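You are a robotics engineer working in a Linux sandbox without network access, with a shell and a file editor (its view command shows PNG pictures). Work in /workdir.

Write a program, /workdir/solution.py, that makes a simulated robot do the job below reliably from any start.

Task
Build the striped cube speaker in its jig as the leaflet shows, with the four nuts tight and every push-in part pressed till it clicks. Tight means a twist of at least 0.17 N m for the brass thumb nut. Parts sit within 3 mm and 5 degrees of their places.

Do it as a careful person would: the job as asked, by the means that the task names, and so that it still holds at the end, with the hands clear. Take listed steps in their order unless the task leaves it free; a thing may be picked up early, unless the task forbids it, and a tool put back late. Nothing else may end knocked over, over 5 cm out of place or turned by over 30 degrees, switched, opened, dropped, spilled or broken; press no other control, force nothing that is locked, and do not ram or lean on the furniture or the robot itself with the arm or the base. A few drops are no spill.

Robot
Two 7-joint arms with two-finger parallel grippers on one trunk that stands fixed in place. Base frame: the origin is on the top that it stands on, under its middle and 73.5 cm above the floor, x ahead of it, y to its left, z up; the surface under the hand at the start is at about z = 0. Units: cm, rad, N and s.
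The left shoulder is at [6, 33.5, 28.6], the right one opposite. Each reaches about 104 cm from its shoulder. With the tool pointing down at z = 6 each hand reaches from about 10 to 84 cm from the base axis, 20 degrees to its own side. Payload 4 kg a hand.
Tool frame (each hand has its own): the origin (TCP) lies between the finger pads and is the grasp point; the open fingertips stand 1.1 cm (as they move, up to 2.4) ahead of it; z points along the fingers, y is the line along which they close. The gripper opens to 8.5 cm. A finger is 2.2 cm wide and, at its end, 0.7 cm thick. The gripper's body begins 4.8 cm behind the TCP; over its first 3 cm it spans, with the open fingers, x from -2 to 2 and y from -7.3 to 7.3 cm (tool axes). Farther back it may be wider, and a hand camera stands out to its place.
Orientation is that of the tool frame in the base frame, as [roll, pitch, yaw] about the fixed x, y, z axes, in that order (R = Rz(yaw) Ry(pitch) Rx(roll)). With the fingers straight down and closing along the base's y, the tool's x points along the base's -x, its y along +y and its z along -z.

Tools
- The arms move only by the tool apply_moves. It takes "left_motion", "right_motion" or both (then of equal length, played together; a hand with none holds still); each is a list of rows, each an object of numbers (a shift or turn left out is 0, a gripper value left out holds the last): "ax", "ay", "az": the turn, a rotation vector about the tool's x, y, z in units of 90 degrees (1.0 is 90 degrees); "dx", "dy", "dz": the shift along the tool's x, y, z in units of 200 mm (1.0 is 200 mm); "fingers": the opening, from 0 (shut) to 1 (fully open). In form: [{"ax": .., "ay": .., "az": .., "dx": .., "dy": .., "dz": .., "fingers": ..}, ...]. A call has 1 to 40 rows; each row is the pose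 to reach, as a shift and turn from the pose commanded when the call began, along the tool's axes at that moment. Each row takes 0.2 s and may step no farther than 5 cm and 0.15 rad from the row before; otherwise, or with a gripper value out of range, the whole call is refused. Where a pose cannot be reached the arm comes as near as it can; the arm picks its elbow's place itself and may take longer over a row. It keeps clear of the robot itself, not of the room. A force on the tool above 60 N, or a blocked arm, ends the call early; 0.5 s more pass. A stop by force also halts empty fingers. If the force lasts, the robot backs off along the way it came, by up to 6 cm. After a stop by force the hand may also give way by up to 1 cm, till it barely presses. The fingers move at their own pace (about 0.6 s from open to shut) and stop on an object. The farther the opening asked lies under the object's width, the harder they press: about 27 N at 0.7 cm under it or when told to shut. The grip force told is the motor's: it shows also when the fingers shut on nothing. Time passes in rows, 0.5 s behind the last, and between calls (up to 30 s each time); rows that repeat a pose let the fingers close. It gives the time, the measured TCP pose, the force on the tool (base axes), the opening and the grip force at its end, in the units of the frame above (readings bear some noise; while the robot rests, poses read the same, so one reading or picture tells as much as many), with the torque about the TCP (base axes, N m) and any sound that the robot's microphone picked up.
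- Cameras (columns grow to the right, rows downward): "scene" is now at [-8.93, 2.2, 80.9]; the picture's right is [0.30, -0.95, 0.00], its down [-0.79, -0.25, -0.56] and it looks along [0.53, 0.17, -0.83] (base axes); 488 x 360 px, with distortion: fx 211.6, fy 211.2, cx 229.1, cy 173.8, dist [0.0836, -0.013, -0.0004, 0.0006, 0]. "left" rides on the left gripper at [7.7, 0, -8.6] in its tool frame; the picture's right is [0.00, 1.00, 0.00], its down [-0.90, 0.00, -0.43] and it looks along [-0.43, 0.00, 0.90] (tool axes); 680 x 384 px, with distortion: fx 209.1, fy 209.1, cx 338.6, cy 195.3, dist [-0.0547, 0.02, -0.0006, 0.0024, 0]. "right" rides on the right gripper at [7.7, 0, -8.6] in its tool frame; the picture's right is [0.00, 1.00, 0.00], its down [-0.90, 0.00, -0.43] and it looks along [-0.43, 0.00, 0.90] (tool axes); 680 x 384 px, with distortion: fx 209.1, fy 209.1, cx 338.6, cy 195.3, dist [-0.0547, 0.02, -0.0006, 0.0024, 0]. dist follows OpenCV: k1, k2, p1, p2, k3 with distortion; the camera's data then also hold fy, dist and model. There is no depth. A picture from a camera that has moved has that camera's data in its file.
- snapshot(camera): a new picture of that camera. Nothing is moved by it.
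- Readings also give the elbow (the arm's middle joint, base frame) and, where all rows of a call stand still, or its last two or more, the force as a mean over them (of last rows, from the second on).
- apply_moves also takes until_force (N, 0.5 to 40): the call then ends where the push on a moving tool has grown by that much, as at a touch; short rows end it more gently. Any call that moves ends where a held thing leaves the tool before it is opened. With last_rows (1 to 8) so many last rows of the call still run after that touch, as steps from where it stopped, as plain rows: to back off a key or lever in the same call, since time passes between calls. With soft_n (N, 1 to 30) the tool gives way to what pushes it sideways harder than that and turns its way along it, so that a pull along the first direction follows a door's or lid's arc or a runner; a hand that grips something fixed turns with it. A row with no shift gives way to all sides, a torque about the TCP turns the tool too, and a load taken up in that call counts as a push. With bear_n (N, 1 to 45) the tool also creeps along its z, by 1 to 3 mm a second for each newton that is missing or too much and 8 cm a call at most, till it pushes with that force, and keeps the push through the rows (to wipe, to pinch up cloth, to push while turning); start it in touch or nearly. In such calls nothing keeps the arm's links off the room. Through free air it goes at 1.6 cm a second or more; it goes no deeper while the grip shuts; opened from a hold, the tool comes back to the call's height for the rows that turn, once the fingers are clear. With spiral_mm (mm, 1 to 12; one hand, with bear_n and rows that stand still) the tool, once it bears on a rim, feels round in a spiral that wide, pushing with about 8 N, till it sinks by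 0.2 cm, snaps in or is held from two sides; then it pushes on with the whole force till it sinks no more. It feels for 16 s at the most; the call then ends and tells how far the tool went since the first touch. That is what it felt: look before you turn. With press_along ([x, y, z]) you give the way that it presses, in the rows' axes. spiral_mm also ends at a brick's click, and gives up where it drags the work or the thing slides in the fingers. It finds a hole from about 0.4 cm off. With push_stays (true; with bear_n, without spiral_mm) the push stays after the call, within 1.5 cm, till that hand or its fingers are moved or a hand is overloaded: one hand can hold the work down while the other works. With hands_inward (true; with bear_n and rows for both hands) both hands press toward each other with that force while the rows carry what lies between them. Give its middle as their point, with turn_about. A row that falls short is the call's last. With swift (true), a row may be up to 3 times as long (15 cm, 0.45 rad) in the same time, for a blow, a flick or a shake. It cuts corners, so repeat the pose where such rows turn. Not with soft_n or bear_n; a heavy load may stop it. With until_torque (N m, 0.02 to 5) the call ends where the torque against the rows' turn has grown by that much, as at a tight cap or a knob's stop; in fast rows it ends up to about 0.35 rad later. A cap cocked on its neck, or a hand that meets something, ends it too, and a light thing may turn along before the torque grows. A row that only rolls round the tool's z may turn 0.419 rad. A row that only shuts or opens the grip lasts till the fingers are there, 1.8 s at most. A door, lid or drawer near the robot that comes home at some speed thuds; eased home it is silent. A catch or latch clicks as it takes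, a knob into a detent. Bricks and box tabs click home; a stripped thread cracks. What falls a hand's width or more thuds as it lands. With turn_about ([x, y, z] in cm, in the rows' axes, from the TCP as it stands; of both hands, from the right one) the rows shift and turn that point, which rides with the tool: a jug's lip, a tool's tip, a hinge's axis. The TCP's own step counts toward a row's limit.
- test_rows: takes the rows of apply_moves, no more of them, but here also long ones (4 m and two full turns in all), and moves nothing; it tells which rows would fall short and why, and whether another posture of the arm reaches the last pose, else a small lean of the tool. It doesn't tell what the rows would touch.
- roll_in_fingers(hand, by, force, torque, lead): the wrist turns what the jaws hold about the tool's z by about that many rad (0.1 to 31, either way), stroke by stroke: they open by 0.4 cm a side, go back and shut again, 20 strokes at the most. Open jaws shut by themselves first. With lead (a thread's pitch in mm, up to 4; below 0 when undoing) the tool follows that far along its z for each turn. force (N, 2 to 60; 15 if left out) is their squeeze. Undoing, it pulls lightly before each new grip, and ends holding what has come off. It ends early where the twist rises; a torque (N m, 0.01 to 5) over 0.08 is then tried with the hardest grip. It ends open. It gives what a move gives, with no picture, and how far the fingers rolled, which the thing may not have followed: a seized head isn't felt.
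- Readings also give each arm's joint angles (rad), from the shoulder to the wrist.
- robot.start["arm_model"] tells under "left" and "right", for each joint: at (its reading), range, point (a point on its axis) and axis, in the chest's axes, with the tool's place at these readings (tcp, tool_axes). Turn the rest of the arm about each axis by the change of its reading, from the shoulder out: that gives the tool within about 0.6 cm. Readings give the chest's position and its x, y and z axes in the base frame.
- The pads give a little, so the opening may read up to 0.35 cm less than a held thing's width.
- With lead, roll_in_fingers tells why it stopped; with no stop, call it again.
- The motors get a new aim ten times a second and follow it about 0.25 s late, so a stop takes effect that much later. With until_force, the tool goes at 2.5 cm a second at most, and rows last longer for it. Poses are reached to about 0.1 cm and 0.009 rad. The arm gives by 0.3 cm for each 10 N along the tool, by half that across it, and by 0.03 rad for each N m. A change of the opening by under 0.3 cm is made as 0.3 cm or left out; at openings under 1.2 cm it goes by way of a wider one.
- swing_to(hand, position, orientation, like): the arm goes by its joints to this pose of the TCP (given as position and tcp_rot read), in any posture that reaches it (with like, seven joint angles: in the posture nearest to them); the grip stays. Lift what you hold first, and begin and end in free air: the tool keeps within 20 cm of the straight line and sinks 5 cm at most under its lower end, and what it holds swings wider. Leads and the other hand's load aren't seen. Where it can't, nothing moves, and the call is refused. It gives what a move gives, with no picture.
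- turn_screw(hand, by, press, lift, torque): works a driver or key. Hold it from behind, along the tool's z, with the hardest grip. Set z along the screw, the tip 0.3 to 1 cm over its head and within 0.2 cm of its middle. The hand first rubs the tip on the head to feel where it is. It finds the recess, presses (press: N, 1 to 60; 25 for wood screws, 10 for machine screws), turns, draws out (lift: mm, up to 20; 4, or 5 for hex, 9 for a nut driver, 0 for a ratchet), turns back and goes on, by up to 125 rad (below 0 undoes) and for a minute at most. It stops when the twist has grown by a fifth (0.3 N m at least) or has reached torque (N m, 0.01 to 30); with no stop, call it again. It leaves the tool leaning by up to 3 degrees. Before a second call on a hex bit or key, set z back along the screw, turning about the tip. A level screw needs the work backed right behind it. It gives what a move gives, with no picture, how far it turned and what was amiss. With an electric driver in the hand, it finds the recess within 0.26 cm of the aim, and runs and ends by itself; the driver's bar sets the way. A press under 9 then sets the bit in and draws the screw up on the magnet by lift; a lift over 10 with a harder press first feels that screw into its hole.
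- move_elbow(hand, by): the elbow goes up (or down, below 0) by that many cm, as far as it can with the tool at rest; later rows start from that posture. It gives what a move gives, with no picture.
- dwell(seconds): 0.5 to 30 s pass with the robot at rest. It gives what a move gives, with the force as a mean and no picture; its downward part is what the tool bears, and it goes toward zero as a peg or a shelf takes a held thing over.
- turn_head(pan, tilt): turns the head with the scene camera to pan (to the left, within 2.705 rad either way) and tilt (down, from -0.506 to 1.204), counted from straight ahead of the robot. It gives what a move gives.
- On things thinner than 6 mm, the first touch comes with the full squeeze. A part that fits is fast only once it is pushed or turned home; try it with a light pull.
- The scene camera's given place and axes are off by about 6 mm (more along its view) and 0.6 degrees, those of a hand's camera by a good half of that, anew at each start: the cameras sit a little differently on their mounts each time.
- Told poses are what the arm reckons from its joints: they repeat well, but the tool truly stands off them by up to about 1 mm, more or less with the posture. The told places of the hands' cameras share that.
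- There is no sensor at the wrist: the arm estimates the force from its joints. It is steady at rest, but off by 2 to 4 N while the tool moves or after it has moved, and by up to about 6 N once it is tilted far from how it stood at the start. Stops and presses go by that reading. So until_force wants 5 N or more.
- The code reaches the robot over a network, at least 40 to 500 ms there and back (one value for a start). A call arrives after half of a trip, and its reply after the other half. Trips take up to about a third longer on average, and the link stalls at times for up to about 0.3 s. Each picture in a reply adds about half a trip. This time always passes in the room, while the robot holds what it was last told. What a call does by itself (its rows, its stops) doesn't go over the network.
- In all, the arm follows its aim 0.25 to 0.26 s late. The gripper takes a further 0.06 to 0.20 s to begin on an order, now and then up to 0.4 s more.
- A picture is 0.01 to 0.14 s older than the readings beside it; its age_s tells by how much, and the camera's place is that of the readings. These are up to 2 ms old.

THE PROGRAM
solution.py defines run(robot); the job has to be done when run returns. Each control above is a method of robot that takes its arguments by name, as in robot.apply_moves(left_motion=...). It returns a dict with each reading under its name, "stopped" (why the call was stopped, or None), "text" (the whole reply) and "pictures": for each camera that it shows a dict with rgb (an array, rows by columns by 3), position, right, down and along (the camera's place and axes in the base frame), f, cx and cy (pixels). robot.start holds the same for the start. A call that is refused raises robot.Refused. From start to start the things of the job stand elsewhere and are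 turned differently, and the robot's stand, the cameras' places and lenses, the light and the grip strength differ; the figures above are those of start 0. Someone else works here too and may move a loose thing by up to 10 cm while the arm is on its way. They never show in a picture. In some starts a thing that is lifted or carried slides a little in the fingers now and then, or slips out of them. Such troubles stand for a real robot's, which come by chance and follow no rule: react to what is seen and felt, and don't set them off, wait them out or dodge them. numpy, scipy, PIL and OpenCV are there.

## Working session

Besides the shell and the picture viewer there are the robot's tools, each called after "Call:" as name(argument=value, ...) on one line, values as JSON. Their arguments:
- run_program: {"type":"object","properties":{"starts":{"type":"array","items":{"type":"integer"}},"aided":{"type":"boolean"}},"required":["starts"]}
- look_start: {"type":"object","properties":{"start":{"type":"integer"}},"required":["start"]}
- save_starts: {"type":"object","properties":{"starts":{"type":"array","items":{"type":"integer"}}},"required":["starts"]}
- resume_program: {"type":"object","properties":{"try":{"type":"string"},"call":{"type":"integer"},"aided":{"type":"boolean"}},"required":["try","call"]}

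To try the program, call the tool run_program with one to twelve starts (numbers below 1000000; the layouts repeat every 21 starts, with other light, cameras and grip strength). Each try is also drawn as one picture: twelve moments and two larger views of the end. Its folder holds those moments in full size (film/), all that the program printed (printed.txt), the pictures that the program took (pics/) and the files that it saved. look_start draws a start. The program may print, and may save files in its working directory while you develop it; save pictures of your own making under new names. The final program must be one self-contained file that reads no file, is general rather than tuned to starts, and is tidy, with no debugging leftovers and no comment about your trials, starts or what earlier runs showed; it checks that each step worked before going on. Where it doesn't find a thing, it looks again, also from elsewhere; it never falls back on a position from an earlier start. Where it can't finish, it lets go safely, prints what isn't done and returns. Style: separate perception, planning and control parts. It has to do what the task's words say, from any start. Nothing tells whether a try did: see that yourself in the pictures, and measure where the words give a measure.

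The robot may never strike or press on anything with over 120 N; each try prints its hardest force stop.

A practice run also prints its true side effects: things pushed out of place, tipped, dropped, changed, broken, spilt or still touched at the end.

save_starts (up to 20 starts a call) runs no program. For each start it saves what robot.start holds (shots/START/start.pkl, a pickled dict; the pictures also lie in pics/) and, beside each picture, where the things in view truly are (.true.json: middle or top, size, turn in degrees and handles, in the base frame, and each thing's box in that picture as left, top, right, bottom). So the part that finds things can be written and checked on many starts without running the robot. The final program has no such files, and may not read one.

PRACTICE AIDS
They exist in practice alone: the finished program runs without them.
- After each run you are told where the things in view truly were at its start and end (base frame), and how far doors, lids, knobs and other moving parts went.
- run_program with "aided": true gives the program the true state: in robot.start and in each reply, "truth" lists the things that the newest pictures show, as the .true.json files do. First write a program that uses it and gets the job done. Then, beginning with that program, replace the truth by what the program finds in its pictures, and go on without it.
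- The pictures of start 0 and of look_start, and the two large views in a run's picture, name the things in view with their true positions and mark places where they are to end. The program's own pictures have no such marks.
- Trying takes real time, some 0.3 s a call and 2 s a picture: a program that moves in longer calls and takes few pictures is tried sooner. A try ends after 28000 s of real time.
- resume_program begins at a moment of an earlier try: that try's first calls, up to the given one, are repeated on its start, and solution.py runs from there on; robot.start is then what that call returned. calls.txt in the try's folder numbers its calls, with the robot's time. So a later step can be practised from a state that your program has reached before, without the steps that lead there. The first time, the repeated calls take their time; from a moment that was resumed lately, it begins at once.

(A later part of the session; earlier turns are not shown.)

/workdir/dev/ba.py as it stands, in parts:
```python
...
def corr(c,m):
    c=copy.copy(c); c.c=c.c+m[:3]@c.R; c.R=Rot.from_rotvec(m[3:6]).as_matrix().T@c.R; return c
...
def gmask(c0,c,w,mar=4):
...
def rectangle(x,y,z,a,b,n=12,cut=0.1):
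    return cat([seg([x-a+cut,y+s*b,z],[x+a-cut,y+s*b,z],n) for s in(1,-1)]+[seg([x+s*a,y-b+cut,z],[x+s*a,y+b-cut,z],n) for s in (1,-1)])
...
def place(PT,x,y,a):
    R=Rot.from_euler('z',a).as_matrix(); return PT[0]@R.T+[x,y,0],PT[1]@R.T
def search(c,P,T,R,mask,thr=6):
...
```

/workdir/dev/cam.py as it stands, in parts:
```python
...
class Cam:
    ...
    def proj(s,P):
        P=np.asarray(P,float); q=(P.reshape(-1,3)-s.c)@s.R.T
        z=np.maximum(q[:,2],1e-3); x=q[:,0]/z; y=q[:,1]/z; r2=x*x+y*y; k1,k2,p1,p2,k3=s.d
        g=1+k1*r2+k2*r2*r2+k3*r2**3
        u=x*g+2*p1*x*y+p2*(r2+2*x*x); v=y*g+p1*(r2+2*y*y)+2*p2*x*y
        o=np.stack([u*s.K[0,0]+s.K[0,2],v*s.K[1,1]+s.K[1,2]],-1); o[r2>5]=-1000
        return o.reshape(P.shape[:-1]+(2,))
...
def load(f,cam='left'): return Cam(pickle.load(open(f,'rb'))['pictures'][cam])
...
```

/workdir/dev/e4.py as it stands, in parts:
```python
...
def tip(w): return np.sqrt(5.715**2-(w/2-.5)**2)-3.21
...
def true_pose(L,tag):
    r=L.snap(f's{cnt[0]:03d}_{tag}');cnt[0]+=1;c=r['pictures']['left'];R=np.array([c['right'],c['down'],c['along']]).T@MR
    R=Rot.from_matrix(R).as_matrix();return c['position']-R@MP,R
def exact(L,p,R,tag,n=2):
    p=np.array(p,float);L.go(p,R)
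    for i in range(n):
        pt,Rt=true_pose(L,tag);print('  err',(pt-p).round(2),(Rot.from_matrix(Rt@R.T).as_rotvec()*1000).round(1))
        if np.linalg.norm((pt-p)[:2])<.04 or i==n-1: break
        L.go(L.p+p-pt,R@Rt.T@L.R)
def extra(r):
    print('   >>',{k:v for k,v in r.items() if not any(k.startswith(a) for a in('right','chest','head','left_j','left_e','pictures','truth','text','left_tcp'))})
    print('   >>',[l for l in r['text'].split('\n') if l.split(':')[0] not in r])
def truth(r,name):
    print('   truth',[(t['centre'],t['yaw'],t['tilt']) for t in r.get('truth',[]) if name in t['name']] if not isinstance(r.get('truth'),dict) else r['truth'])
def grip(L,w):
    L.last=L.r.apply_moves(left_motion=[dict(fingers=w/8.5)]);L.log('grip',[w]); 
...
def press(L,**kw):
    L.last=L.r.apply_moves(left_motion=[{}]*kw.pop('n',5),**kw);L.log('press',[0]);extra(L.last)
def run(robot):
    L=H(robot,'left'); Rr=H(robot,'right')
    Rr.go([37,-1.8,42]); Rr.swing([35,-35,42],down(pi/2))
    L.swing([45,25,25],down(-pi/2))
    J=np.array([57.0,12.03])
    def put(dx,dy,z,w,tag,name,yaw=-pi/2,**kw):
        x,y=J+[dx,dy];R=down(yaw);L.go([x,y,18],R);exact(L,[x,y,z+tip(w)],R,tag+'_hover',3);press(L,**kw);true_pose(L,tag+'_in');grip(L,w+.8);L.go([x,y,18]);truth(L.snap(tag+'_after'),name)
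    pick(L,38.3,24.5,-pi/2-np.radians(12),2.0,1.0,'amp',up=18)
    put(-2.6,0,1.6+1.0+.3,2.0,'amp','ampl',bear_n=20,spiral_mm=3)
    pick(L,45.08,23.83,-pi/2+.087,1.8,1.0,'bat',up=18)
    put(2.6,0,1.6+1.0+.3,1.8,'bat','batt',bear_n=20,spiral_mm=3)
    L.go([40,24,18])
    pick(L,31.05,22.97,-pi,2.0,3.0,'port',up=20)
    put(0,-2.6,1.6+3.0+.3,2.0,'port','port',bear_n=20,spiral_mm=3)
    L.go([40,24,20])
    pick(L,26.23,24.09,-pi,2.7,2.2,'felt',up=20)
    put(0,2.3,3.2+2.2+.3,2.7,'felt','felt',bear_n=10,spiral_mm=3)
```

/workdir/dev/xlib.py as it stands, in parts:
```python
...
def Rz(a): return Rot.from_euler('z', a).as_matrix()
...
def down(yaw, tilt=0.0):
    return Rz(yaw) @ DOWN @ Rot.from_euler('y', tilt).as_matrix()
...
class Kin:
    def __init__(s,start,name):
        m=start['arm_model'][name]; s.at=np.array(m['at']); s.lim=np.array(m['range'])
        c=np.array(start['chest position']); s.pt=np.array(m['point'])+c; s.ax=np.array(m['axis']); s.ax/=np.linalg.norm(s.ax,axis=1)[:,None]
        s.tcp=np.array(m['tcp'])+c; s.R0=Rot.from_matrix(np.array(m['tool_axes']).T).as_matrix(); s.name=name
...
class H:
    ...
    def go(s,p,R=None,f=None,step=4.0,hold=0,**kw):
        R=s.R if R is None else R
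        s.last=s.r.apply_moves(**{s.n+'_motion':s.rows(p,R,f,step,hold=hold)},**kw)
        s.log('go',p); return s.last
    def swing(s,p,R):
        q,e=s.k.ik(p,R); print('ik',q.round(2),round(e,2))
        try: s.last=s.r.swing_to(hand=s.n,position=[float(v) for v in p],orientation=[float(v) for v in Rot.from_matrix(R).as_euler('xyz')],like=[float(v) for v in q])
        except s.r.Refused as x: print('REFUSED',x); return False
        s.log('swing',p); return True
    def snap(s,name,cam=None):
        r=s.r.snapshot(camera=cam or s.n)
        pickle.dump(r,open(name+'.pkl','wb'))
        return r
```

View /workdir/dev/v/a.png

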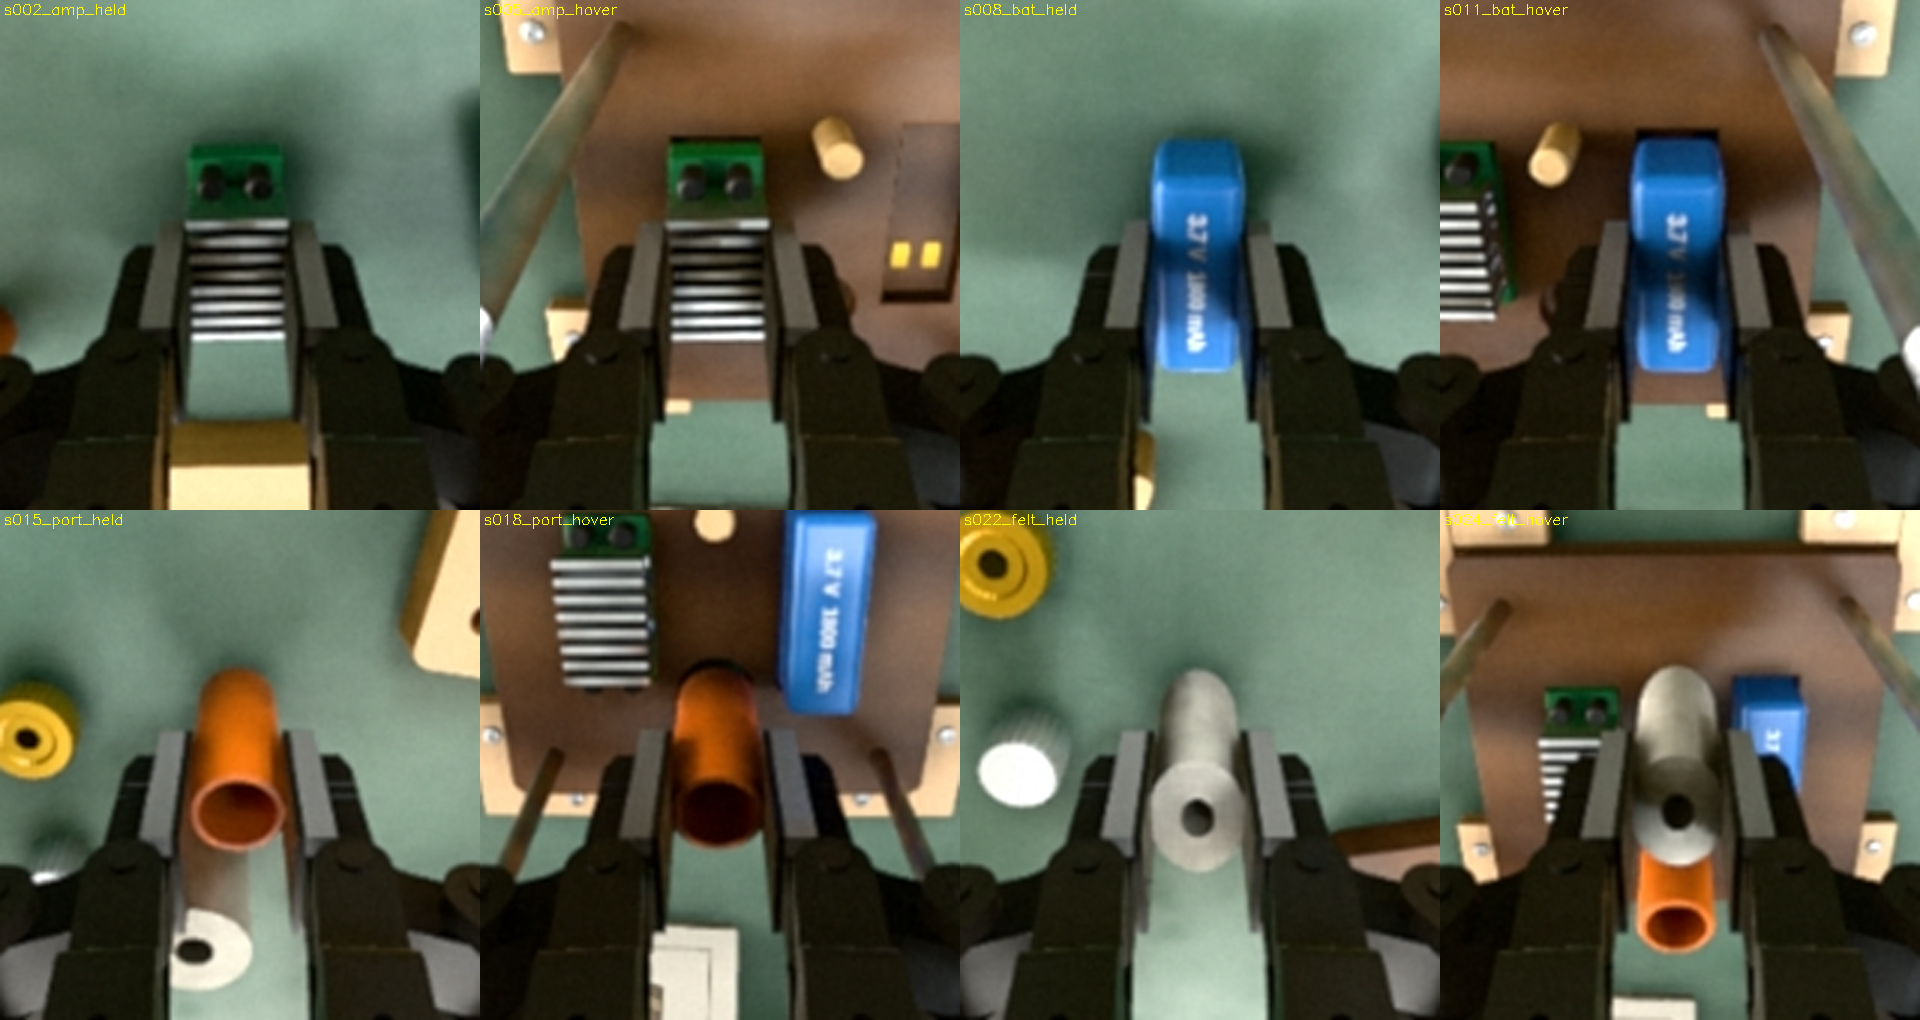

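```bash
cd /workdir/dev; cat > m4.py <<'E'
from ba import *
m,_,O=pickle.load(open('ba1.pkl','rb'))
import sys
for f in sys.argv[1:]:
    g=load(f);c=corr(g,m);mk=gmask(g,c,3)
    f=lambda p:place(rectangle(0,0,1.58,6,6,20,.8),*p);x=np.array([57,12.03,0])
    for R in (4,2,2):
        u,n,ok=search(c,*f(x),R,mk);x=least_squares(lambda y:((c.proj(f(y)[0][ok])-u[ok])*n[ok]).sum(1),x,loss='cauchy',f_scale=.3).x
    print(x)
E
python3 m4.py ../runs/006_start0/{s003_amp_hover,amp_after,bat_after,port_after,felt_after}.pkl; tail -3 ../runs/006_start0/calls.txt
python3 - <<'E'
import pickle
s=pickle.load(open('/workdir/shots/0/start.pkl','rb'))
src=open('/workdir/dev/e4.py').read()
src=src[:src.index('def run(')]+"AM="+repr(s['arm_model'])+"\n"
open('/workdir/dev/ebase.py','w').write(src)
E
cat > e5.py <<'E'
def Ry(a): return Rot.from_euler('y',a).as_matrix()
def run(robot):
    print(robot.start.keys()); robot.start.setdefault('arm_model',AM)
    L=H(robot,'left')
    L.swing([54.4,12,20],down(-pi/2))
    J=np.array([56.93,12.0])
    L.go([54.35,12,7.2],f=0,hold=2)
    for F in (10,14,18,24): press(L,bear_n=F,n=8)
    L.go([54.35,12,20]); truth(L.snap('a'),'ampl')
    def plate(x,y,a,side,yaw,rin,h,z,tag,name,depth=1.2):
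        ci=np.sqrt(rin**2-1.1**2);w=6-ci;off=Rz(side)@[(6+ci)/2,0,0]
        g=np.array([x,y,0])+Rz(a)@off
        L.go([g[0]-8,g[1]+3,20],down(yaw+a)); L.go([g[0],g[1],12],f=(w+1.2)/8.5)
        exact(L,[g[0],g[1],h-depth+tip(w)],down(yaw+a),tag+'_pre');grip(L,0);true_pose(L,tag+'_held');L.go([g[0]-1,g[1],10]);L.go([g[0]-8,g[1]+2,19])
        t=np.r_[J,0]+off;zt=h-depth+tip(w)
        L.go([t[0],t[1],19],down(yaw));exact(L,[t[0],t[1],13.3+zt],down(yaw),tag+'_hover',3);truth(L.last,name)
        L.go([t[0],t[1],12.0+zt],until_force=6,step=.5);extra(L.last);true_pose(L,tag+'_on')
        L.go([t[0],t[1],z+zt-.2],until_force=8,step=1);extra(L.last);true_pose(L,tag+'_down')
        grip(L,w+.8);extra(L.last);L.go([t[0],t[1],20]);truth(L.snap(tag+'_after'),name)
    plate(77.65,8.97,np.radians(-1.65),pi,-pi/2,4.68,1.9,1.6,'r1','birch ring')
    plate(72.46,30.35,np.radians(-8.15),pi,-pi/2,4.68,1.9,3.5,'r2','walnut ring')
E
cat xlib.py ebase.py e5.py > ../solution.py
```

```text
[57.032 12.028 -0.   ]
[56.988 12.066 -0.001]
[56.984 12.015 -0.005]
[56.934 12.045  0.003]
[56.946 11.972  0.   ]
79 141.8 s apply_moves
80 143.2 s apply_moves
81 143.4 s snapshot
```

Call:
resume_program(try="006_start0", call=80, aided=true)

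```text
start 0: the program ran to its end; ended at 216 s after 54 calls; force stops 0; side effects: none; picture: runs/007_start0/film.png
truly, at the start (base frame, cm): felt damper middle [26.2, 24.1, 2.0], turned -178.0 degrees; birch ring middle [95.4, 29.0, 1.0], turned 178.0 degrees; walnut ring middle [72.5, 30.3, 1.0], turned 172.0 degrees; birch ring middle [77.6, 8.9, 1.0], turned 178.0 degrees; walnut ring middle [95.5, 9.7, 1.0], turned 166.0 degrees; birch driver board middle [37.6, 12.0, 0.8], turned 170.0 degrees; white cone driver middle [61.0, 30.5, 1.8], turned 176.0 degrees; walnut front plate middle [17.6, 13.5, 1.0], turned -171.0 degrees; battery pack middle [45.1, 23.8, 1.1], turned -175.0 degrees; amplifier module middle [38.3, 24.5, 1.1], turned 168.0 degrees; port tube middle [31.0, 23.0, 2.4], turned 175.0 degrees; brass thumb nut middle [45.4, 33.5, 0.7], turned 152.0 degrees; brass thumb nut middle [40.3, 33.7, 0.7], turned -179.0 degrees; brass thumb nut middle [34.0, 33.1, 0.7], turned -164.0 degrees; brass thumb nut middle [30.6, 28.3, 0.7], turned -175.0 degrees; copper dome tweeter middle [20.0, 35.3, 0.9], turned -158.0 degrees
truly, at the end (base frame, cm): felt damper middle [57.0, 14.3, 3.6], turned -99.0 degrees; birch ring middle [95.4, 29.0, 1.0], turned 178.0 degrees; walnut ring middle [69.8, 30.6, 1.0], turned 174.0 degrees; birch ring middle [57.0, 11.9, 2.6], turned -180.0 degrees; walnut ring middle [95.5, 9.7, 1.0], turned 166.0 degrees; birch driver board middle [37.6, 12.0, 0.8], turned 170.0 degrees; white cone driver middle [61.0, 30.5, 1.8], turned 176.0 degrees; walnut front plate middle [17.6, 13.5, 1.0], turned -171.0 degrees; battery pack middle [59.6, 11.9, 2.1], turned -180.0 degrees; amplifier module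 middle [54.4, 11.9, 2.1], turned -180.0 degrees; port tube middle [57.0, 9.3, 3.4], turned -96.0 degrees; brass thumb nut middle [45.4, 33.5, 0.7], turned 152.0 degrees; brass thumb nut middle [40.3, 33.7, 0.7], turned -179.0 degrees; brass thumb nut middle [34.0, 33.1, 0.7], turned -164.0 degrees; brass thumb nut middle [30.6, 28.3, 0.7], turned -175.0 degrees; copper dome tweeter middle [20.0, 35.3, 0.9], turned -158.0 degrees
e [0.016, 0.621, 0.037, 1.367, -0.026, 1.155, -1.408] F [0.0, -0.7, -1.1] w 0.0 19.9 200.7
go [51.66 12.   19.  ] -> [51.65 11.95 19.01] [3.14, -0.003, 1.572] None [0.454, 0.557, 0.033, 1.487, -0.016, 1.098, -1.991] F [-0.4, 1.2, -0.5] w 0.0 19.3 202.6
go [51.66 12.   16.5 ] -> [51.61 12.04 16.45] [-3.14, 0.0, 1.572] None [0.449, 0.586, 0.033, 1.527, -0.023, 1.03, -1.981] F [0.3, -0.6, 0.8] w 0.0 20.1 203.6
  err [ 0.01  0.06 -0.04] [ 0.6 -0.6  0.7]
go [51.6  11.98 16.49] -> [51.66 11.9  16.44] [3.142, 0.0, 1.571] None [0.45, 0.588, 0.033, 1.524, -0.021, 1.03, -1.983] F [-0.3, 0.4, 0.1] w 0.0 19.4 204.8
  err [ 0.03 -0.04 -0.05] [ 0.8 -0.9  0.7]
go [51.63 11.94 16.49] -> [51.63 12.03 16.54] [3.142, 0.0, 1.571] None [0.449, 0.585, 0.033, 1.527, -0.021, 1.031, -1.981] F [0.4, -0.3, -0.2] w 0.0 19.7 206.0
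  err [-0.01  0.06  0.04] [ 0.4 -0.8  0.4]
   truth [([69.8, 30.6, 1.0], 174.0, 0), ([95.5, 9.7, 1.0], 166.0, 0)]
go [51.66 12.   15.2 ] -> [51.63 11.93 15.13] [-3.14, 0.0, 1.571] None [0.452, 0.604, 0.035, 1.543, -0.023, 0.997, -1.981] F [-0.9, 0.4, 2.2] w 0.0 19.6 207.6
   >> {'stopped': None, 'time': 207.6, 'left_position': [51.63, 11.93, 15.13], 'left_contact_force': [-0.9, 0.4, 2.2], 'left_torque': [-0.14, -0.02, -0.03], 'left_opening': 0.0, 'left_grasp_force': 19.6, "left joints allow a turn about the tool's z of": [5.934, -1.92]}
   >> []
go [51.66 12.    6.5 ] -> [51.64 11.99  6.48] [-3.14, 0.0, 1.571] None [0.454, 0.733, 0.04, 1.63, -0.038, 0.78, -1.969] F [-0.4, 0.5, 0.9] w 0.0 20.2 212.0
   >> {'stopped': None, 'time': 212.0, 'left_position': [51.64, 11.99, 6.48], 'left_contact_force': [-0.4, 0.5, 0.9], 'left_torque': [0.07, -0.02, -0.16], 'left_opening': 0.0, 'left_grasp_force': 20.2, "left joints allow a turn about the tool's z of": [5.934, -1.92]}
   >> []
grip [2.25] -> [51.64 11.94  6.56] [-3.136, 0.002, 1.571] None [0.45, 0.733, 0.038, 1.625, -0.04, 0.787, -1.965] F [-0.1, 0.3, -0.7] w 2.28 0.0 213.8
   >> {'stopped': None, 'time': 213.8, 'left_position': [51.64, 11.94, 6.56], 'left_contact_force': [-0.1, 0.3, -0.7], 'left_mean force': [-0.15, 0.16, -0.1], 'left_torque': [-0.05, -0.12, -0.09], 'left_opening': 2.28, 'left_grasp_force': 0.0, "left joints allow a turn about the tool's z of": [5.934, -1.92]}
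   >> []
go [51.66 12.   20.  ] -> [51.67 12.08 19.93] [-3.136, 0.002, 1.571] None [0.463, 0.548, 0.061, 1.47, -0.04, 1.129, -1.963] F [1.2, -1.2, -1.3] w 2.28 0.0 216.1
   truth [([69.8, 30.6, 1.0], 174.0, 0), ([95.5, 9.7, 1.0], 166.0, 0)]
```

```bash
cd /workdir; ls; ls dev runs; cat dev/xlib.py dev/ebase.py dev/e5.py
```

```text
dev
pics
runs
shots
solution.py
start0
dev:
ba.py
ba1.pkl
ba1.py
cam.py
e1.py
e2.py
e3.py
e4.py
e5.py
ebase.py
m1.py
m2.py
m3.py
m4.py
mont.py
pp.py
tab.py
v
xlib.py

runs:
002_start1
003_start0
004_start0
005_start0
006_start0
007_start0
import numpy as np, cv2, pickle, time
from scipy.spatial.transform import Rotation as Rot

def rpy(r): return Rot.from_euler('xyz', r).as_matrix()
def Rz(a): return Rot.from_euler('z', a).as_matrix()
DOWN = np.array([[-1.,0,0],[0,1,0],[0,0,-1]])
def down(yaw, tilt=0.0):
    return Rz(yaw) @ DOWN @ Rot.from_euler('y', tilt).as_matrix()
CAM = np.array([7.7,0,-8.6])
class Kin:
    def __init__(s,start,name):
        m=start['arm_model'][name]; s.at=np.array(m['at']); s.lim=np.array(m['range'])
        c=np.array(start['chest position']); s.pt=np.array(m['point'])+c; s.ax=np.array(m['axis']); s.ax/=np.linalg.norm(s.ax,axis=1)[:,None]
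        s.tcp=np.array(m['tcp'])+c; s.R0=Rot.from_matrix(np.array(m['tool_axes']).T).as_matrix(); s.name=name
    def fk(s,q):
        R=np.eye(3);t=np.zeros(3);P=[];A=[]
        Rs=Rot.from_rotvec(s.ax*(q-s.at)[:,None]).as_matrix()
        for i in range(7):
            P.append(R@s.pt[i]+t);A.append(R@s.ax[i])
            t=t+R@(s.pt[i]-Rs[i]@s.pt[i]);R=R@Rs[i]
        return R@s.tcp+t,R@s.R0,np.array(P),np.array(A)
    def ik(s,p,R,q0=None):
        p=np.array(p,float)
        if q0 is None:
            w=p-31*R[:,2]-s.pt[1]; az=np.arctan2(w[1],w[0]); D=np.clip(np.linalg.norm(w),24.5,73.3)
            e=np.arccos((D*D-42.08**2-31.43**2)/(2*42.08*31.43))
            q2=np.arctan2(np.hypot(w[0],w[1]),w[2])-np.arctan2(31.43*np.sin(e),42.08+31.43*np.cos(e))
            out=np.array([np.cos(az),np.sin(az),0]); pitch=np.arctan2(R[:,2]@out,R[2,2])%(2*np.pi)
            q=np.array([-az if s.name=='left' else az,q2,0,e,0,pitch-q2-e,0])
            _,R1,_,A=s.fk(q); q[6]=Rot.from_matrix(R@R1.T).as_rotvec()@A[6]
        else: q=np.array(q0,float)
        for it in range(40):
            p1,R1,P,A=s.fk(q)
            e=np.r_[p-p1,30*Rot.from_matrix(R@R1.T).as_rotvec()]
            if np.abs(e).max()<0.01: break
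            J=np.vstack([np.cross(A,p1-P).T,30*A.T]); J[:,2]=0
            dq=J.T@np.linalg.solve(J@J.T+0.5*np.eye(6),e); dq*=min(1,0.3/np.abs(dq).max())
            q=np.clip(q+dq,s.lim[:,0],s.lim[:,1])
        return q,np.abs(e).max()
class H:
    def __init__(s, robot, name):
        s.r=robot; s.n=name; s.last=robot.start; s.k=Kin(robot.start,name)
    @property
    def p(s): return np.array(s.last[s.n+'_position'],float)
    @property
    def R(s): return rpy(s.last[s.n+'_tcp_rot'])
    @property
    def q(s): return np.array(s.last[s.n+'_joint angles'],float)
    def rows(s, p, R, f=None, step=4.0, ang=0.13, hold=0):
        d=s.R.T@(np.array(p,float)-s.p); w=Rot.from_matrix(s.R.T@R).as_rotvec()
        n=max(1,int(np.ceil(max(np.linalg.norm(d)/step,np.linalg.norm(w)/ang))))
        out=[]
        for i in list(range(1,n+1))+[n]*hold:
            t=i/n
            r=dict(dx=d[0]*t/20,dy=d[1]*t/20,dz=d[2]*t/20,ax=w[0]*t/(np.pi/2),ay=w[1]*t/(np.pi/2),az=w[2]*t/(np.pi/2))
            r={k:float(v) for k,v in r.items()}
            if f is not None: r['fingers']=float(f)
            out.append(r)
        return out
    def log(s,tag,p):
        l=s.last;n=s.n
        print(tag,np.round(p,2),'->',s.p,l[n+'_tcp_rot'],l['stopped'],l[n+'_joint angles'],'F',l[n+'_contact_force'],'w',l[n+'_opening'],l[n+'_grasp_force'],l['time'])
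    def go(s,p,R=None,f=None,step=4.0,hold=0,**kw):
        R=s.R if R is None else R
        s.last=s.r.apply_moves(**{s.n+'_motion':s.rows(p,R,f,step,hold=hold)},**kw)
        s.log('go',p); return s.last
    def swing(s,p,R):
        q,e=s.k.ik(p,R); print('ik',q.round(2),round(e,2))
        try: s.last=s.r.swing_to(hand=s.n,position=[float(v) for v in p],orientation=[float(v) for v in Rot.from_matrix(R).as_euler('xyz')],like=[float(v) for v in q])
        except s.r.Refused as x: print('REFUSED',x); return False
        s.log('swing',p); return True
    def snap(s,name,cam=None):
        r=s.r.snapshot(camera=cam or s.n)
        pickle.dump(r,open(name+'.pkl','wb'))
        return r
pi=np.pi
MR=np.array([[0,1,0],[-.9024,0,-.4308],[-.4308,0,.9024]]);MP=np.array([7.69,0,-8.69])
def tip(w): return np.sqrt(5.715**2-(w/2-.5)**2)-3.21
cnt=[0]
def true_pose(L,tag):
    r=L.snap(f's{cnt[0]:03d}_{tag}');cnt[0]+=1;c=r['pictures']['left'];R=np.array([c['right'],c['down'],c['along']]).T@MR
    R=Rot.from_matrix(R).as_matrix();return c['position']-R@MP,R
def exact(L,p,R,tag,n=2):
    p=np.array(p,float);L.go(p,R)
    for i in range(n):
        pt,Rt=true_pose(L,tag);print('  err',(pt-p).round(2),(Rot.from_matrix(Rt@R.T).as_rotvec()*1000).round(1))
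        if np.linalg.norm((pt-p)[:2])<.04 or i==n-1: break
        L.go(L.p+p-pt,R@Rt.T@L.R)
def extra(r):
    print('   >>',{k:v for k,v in r.items() if not any(k.startswith(a) for a in('right','chest','head','left_j','left_e','pictures','truth','text','left_tcp'))})
    print('   >>',[l for l in r['text'].split('\n') if l.split(':')[0] not in r])
def truth(r,name):
    print('   truth',[(t['centre'],t['yaw'],t['tilt']) for t in r.get('truth',[]) if name in t['name']] if not isinstance(r.get('truth'),dict) else r['truth'])
def grip(L,w):
    L.last=L.r.apply_moves(left_motion=[dict(fingers=w/8.5)]);L.log('grip',[w]); 
def pick(L,x,y,yaw,w,ztip,tag,op=1.4,up=16):
    R=down(yaw);L.go([x,y,max(up,10)],R,f=min(1,(w+op)/8.5));exact(L,[x,y,ztip+tip(w)],R,tag+'_pre');grip(L,0);extra(L.last);true_pose(L,tag+'_held');L.go([x,y,up]);
def press(L,**kw):
    L.last=L.r.apply_moves(left_motion=[{}]*kw.pop('n',5),**kw);L.log('press',[0]);extra(L.last)
AM={'left': {'at': [-0.05655, 0.35029, 0.52185, 1.39469, -0.17279, 1.44234, -2.5672], 'range': [[-3.05433, 3.05433], [-2.19911, 2.19911], [-3.05433, 3.05433], [0.03491, 2.53073], [-3.05433, 3.05433], [-2.04204, 2.04204], [-3.05433, 3.05433]], 'point': [[6.0, 33.0, -12.83], [5.97, 33.54, 0.0], [13.14, 34.58, 19.76], [20.68, 34.45, 39.42], [38.36, 45.15, 36.63], [47.19, 50.84, 35.27], [47.19, 50.83, 18.52]], 'axis': [[0.0, 0.0, -1.0], [-0.0565, 0.9984, 0.0], [0.3426, 0.0194, 0.9393], [-0.5164, 0.8391, 0.171], [0.8327, 0.5387, -0.1284], [-0.5431, 0.8397, 0.0005], [-0.0006, 0.0003, -1.0]], 'slides': [False, False, False, False, False, False, False], 'tcp': [47.19, 50.83, 4.32], 'tool_axes': [[-1.0, 0.0003, 0.0006], [0.0003, 1.0, 0.0003], [-0.0006, 0.0003, -1.0]]}, 'right': {'at': [0.75206, 0.35989, -0.03508, 1.54968, 0.01344, 1.2322, 2.35183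], 'range': [[-3.05433, 3.05433], [-2.19911, 2.19911], [-3.05433, 3.05433], [0.03491, 2.53073], [-3.05433, 3.05433], [-2.04204, 2.04204], [-3.05433, 3.05433]], 'point': [[6.0, -33.0, -12.83], [6.37, -33.39, 0.0], [12.21, -28.8, 19.69], [17.17, -23.29, 39.39], [30.57, -8.88, 32.48], [37.59, -1.78, 28.96], [37.59, -1.77, 12.22]], 'axis': [[0.0, 0.0, 1.0], [-0.6832, 0.7303, 0.0], [-0.2571, -0.2405, -0.936], [-0.7067, 0.7074, 0.0123], [-0.6644, -0.6695, 0.3321], [-0.7099, 0.7043, -0.0004], [-0.0003, 0.0002, 1.0]], 'slides': [False, False, False, False, False, False, False], 'tcp': [37.59, -1.77, -1.99], 'tool_axes': [[-1.0, 0.0003, -0.0003], [0.0003, 1.0, -0.0002], [0.0003, -0.0002, -1.0]]}}
def Ry(a): return Rot.from_euler('y',a).as_matrix()
def run(robot):
    print(robot.start.keys()); robot.start.setdefault('arm_model',AM)
    L=H(robot,'left')
    L.swing([54.4,12,20],down(-pi/2))
    J=np.array([56.93,12.0])
    L.go([54.35,12,7.2],f=0,hold=2)
    for F in (10,14,18,24): press(L,bear_n=F,n=8)
    L.go([54.35,12,20]); truth(L.snap('a'),'ampl')
    def plate(x,y,a,side,yaw,rin,h,z,tag,name,depth=1.2):
        ci=np.sqrt(rin**2-1.1**2);w=6-ci;off=Rz(side)@[(6+ci)/2,0,0]
        g=np.array([x,y,0])+Rz(a)@off
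        L.go([g[0]-8,g[1]+3,20],down(yaw+a)); L.go([g[0],g[1],12],f=(w+1.2)/8.5)
        exact(L,[g[0],g[1],h-depth+tip(w)],down(yaw+a),tag+'_pre');grip(L,0);true_pose(L,tag+'_held');L.go([g[0]-1,g[1],10]);L.go([g[0]-8,g[1]+2,19])
        t=np.r_[J,0]+off;zt=h-depth+tip(w)
        L.go([t[0],t[1],19],down(yaw));exact(L,[t[0],t[1],13.3+zt],down(yaw),tag+'_hover',3);truth(L.last,name)
        L.go([t[0],t[1],12.0+zt],until_force=6,step=.5);extra(L.last);true_pose(L,tag+'_on')
        L.go([t[0],t[1],z+zt-.2],until_force=8,step=1);extra(L.last);true_pose(L,tag+'_down')
        grip(L,w+.8);extra(L.last);L.go([t[0],t[1],20]);truth(L.snap(tag+'_after'),name)
    plate(77.65,8.97,np.radians(-1.65),pi,-pi/2,4.68,1.9,1.6,'r1','birch ring')
    plate(72.46,30.35,np.radians(-8.15),pi,-pi/2,4.68,1.9,3.5,'r2','walnut ring')
```

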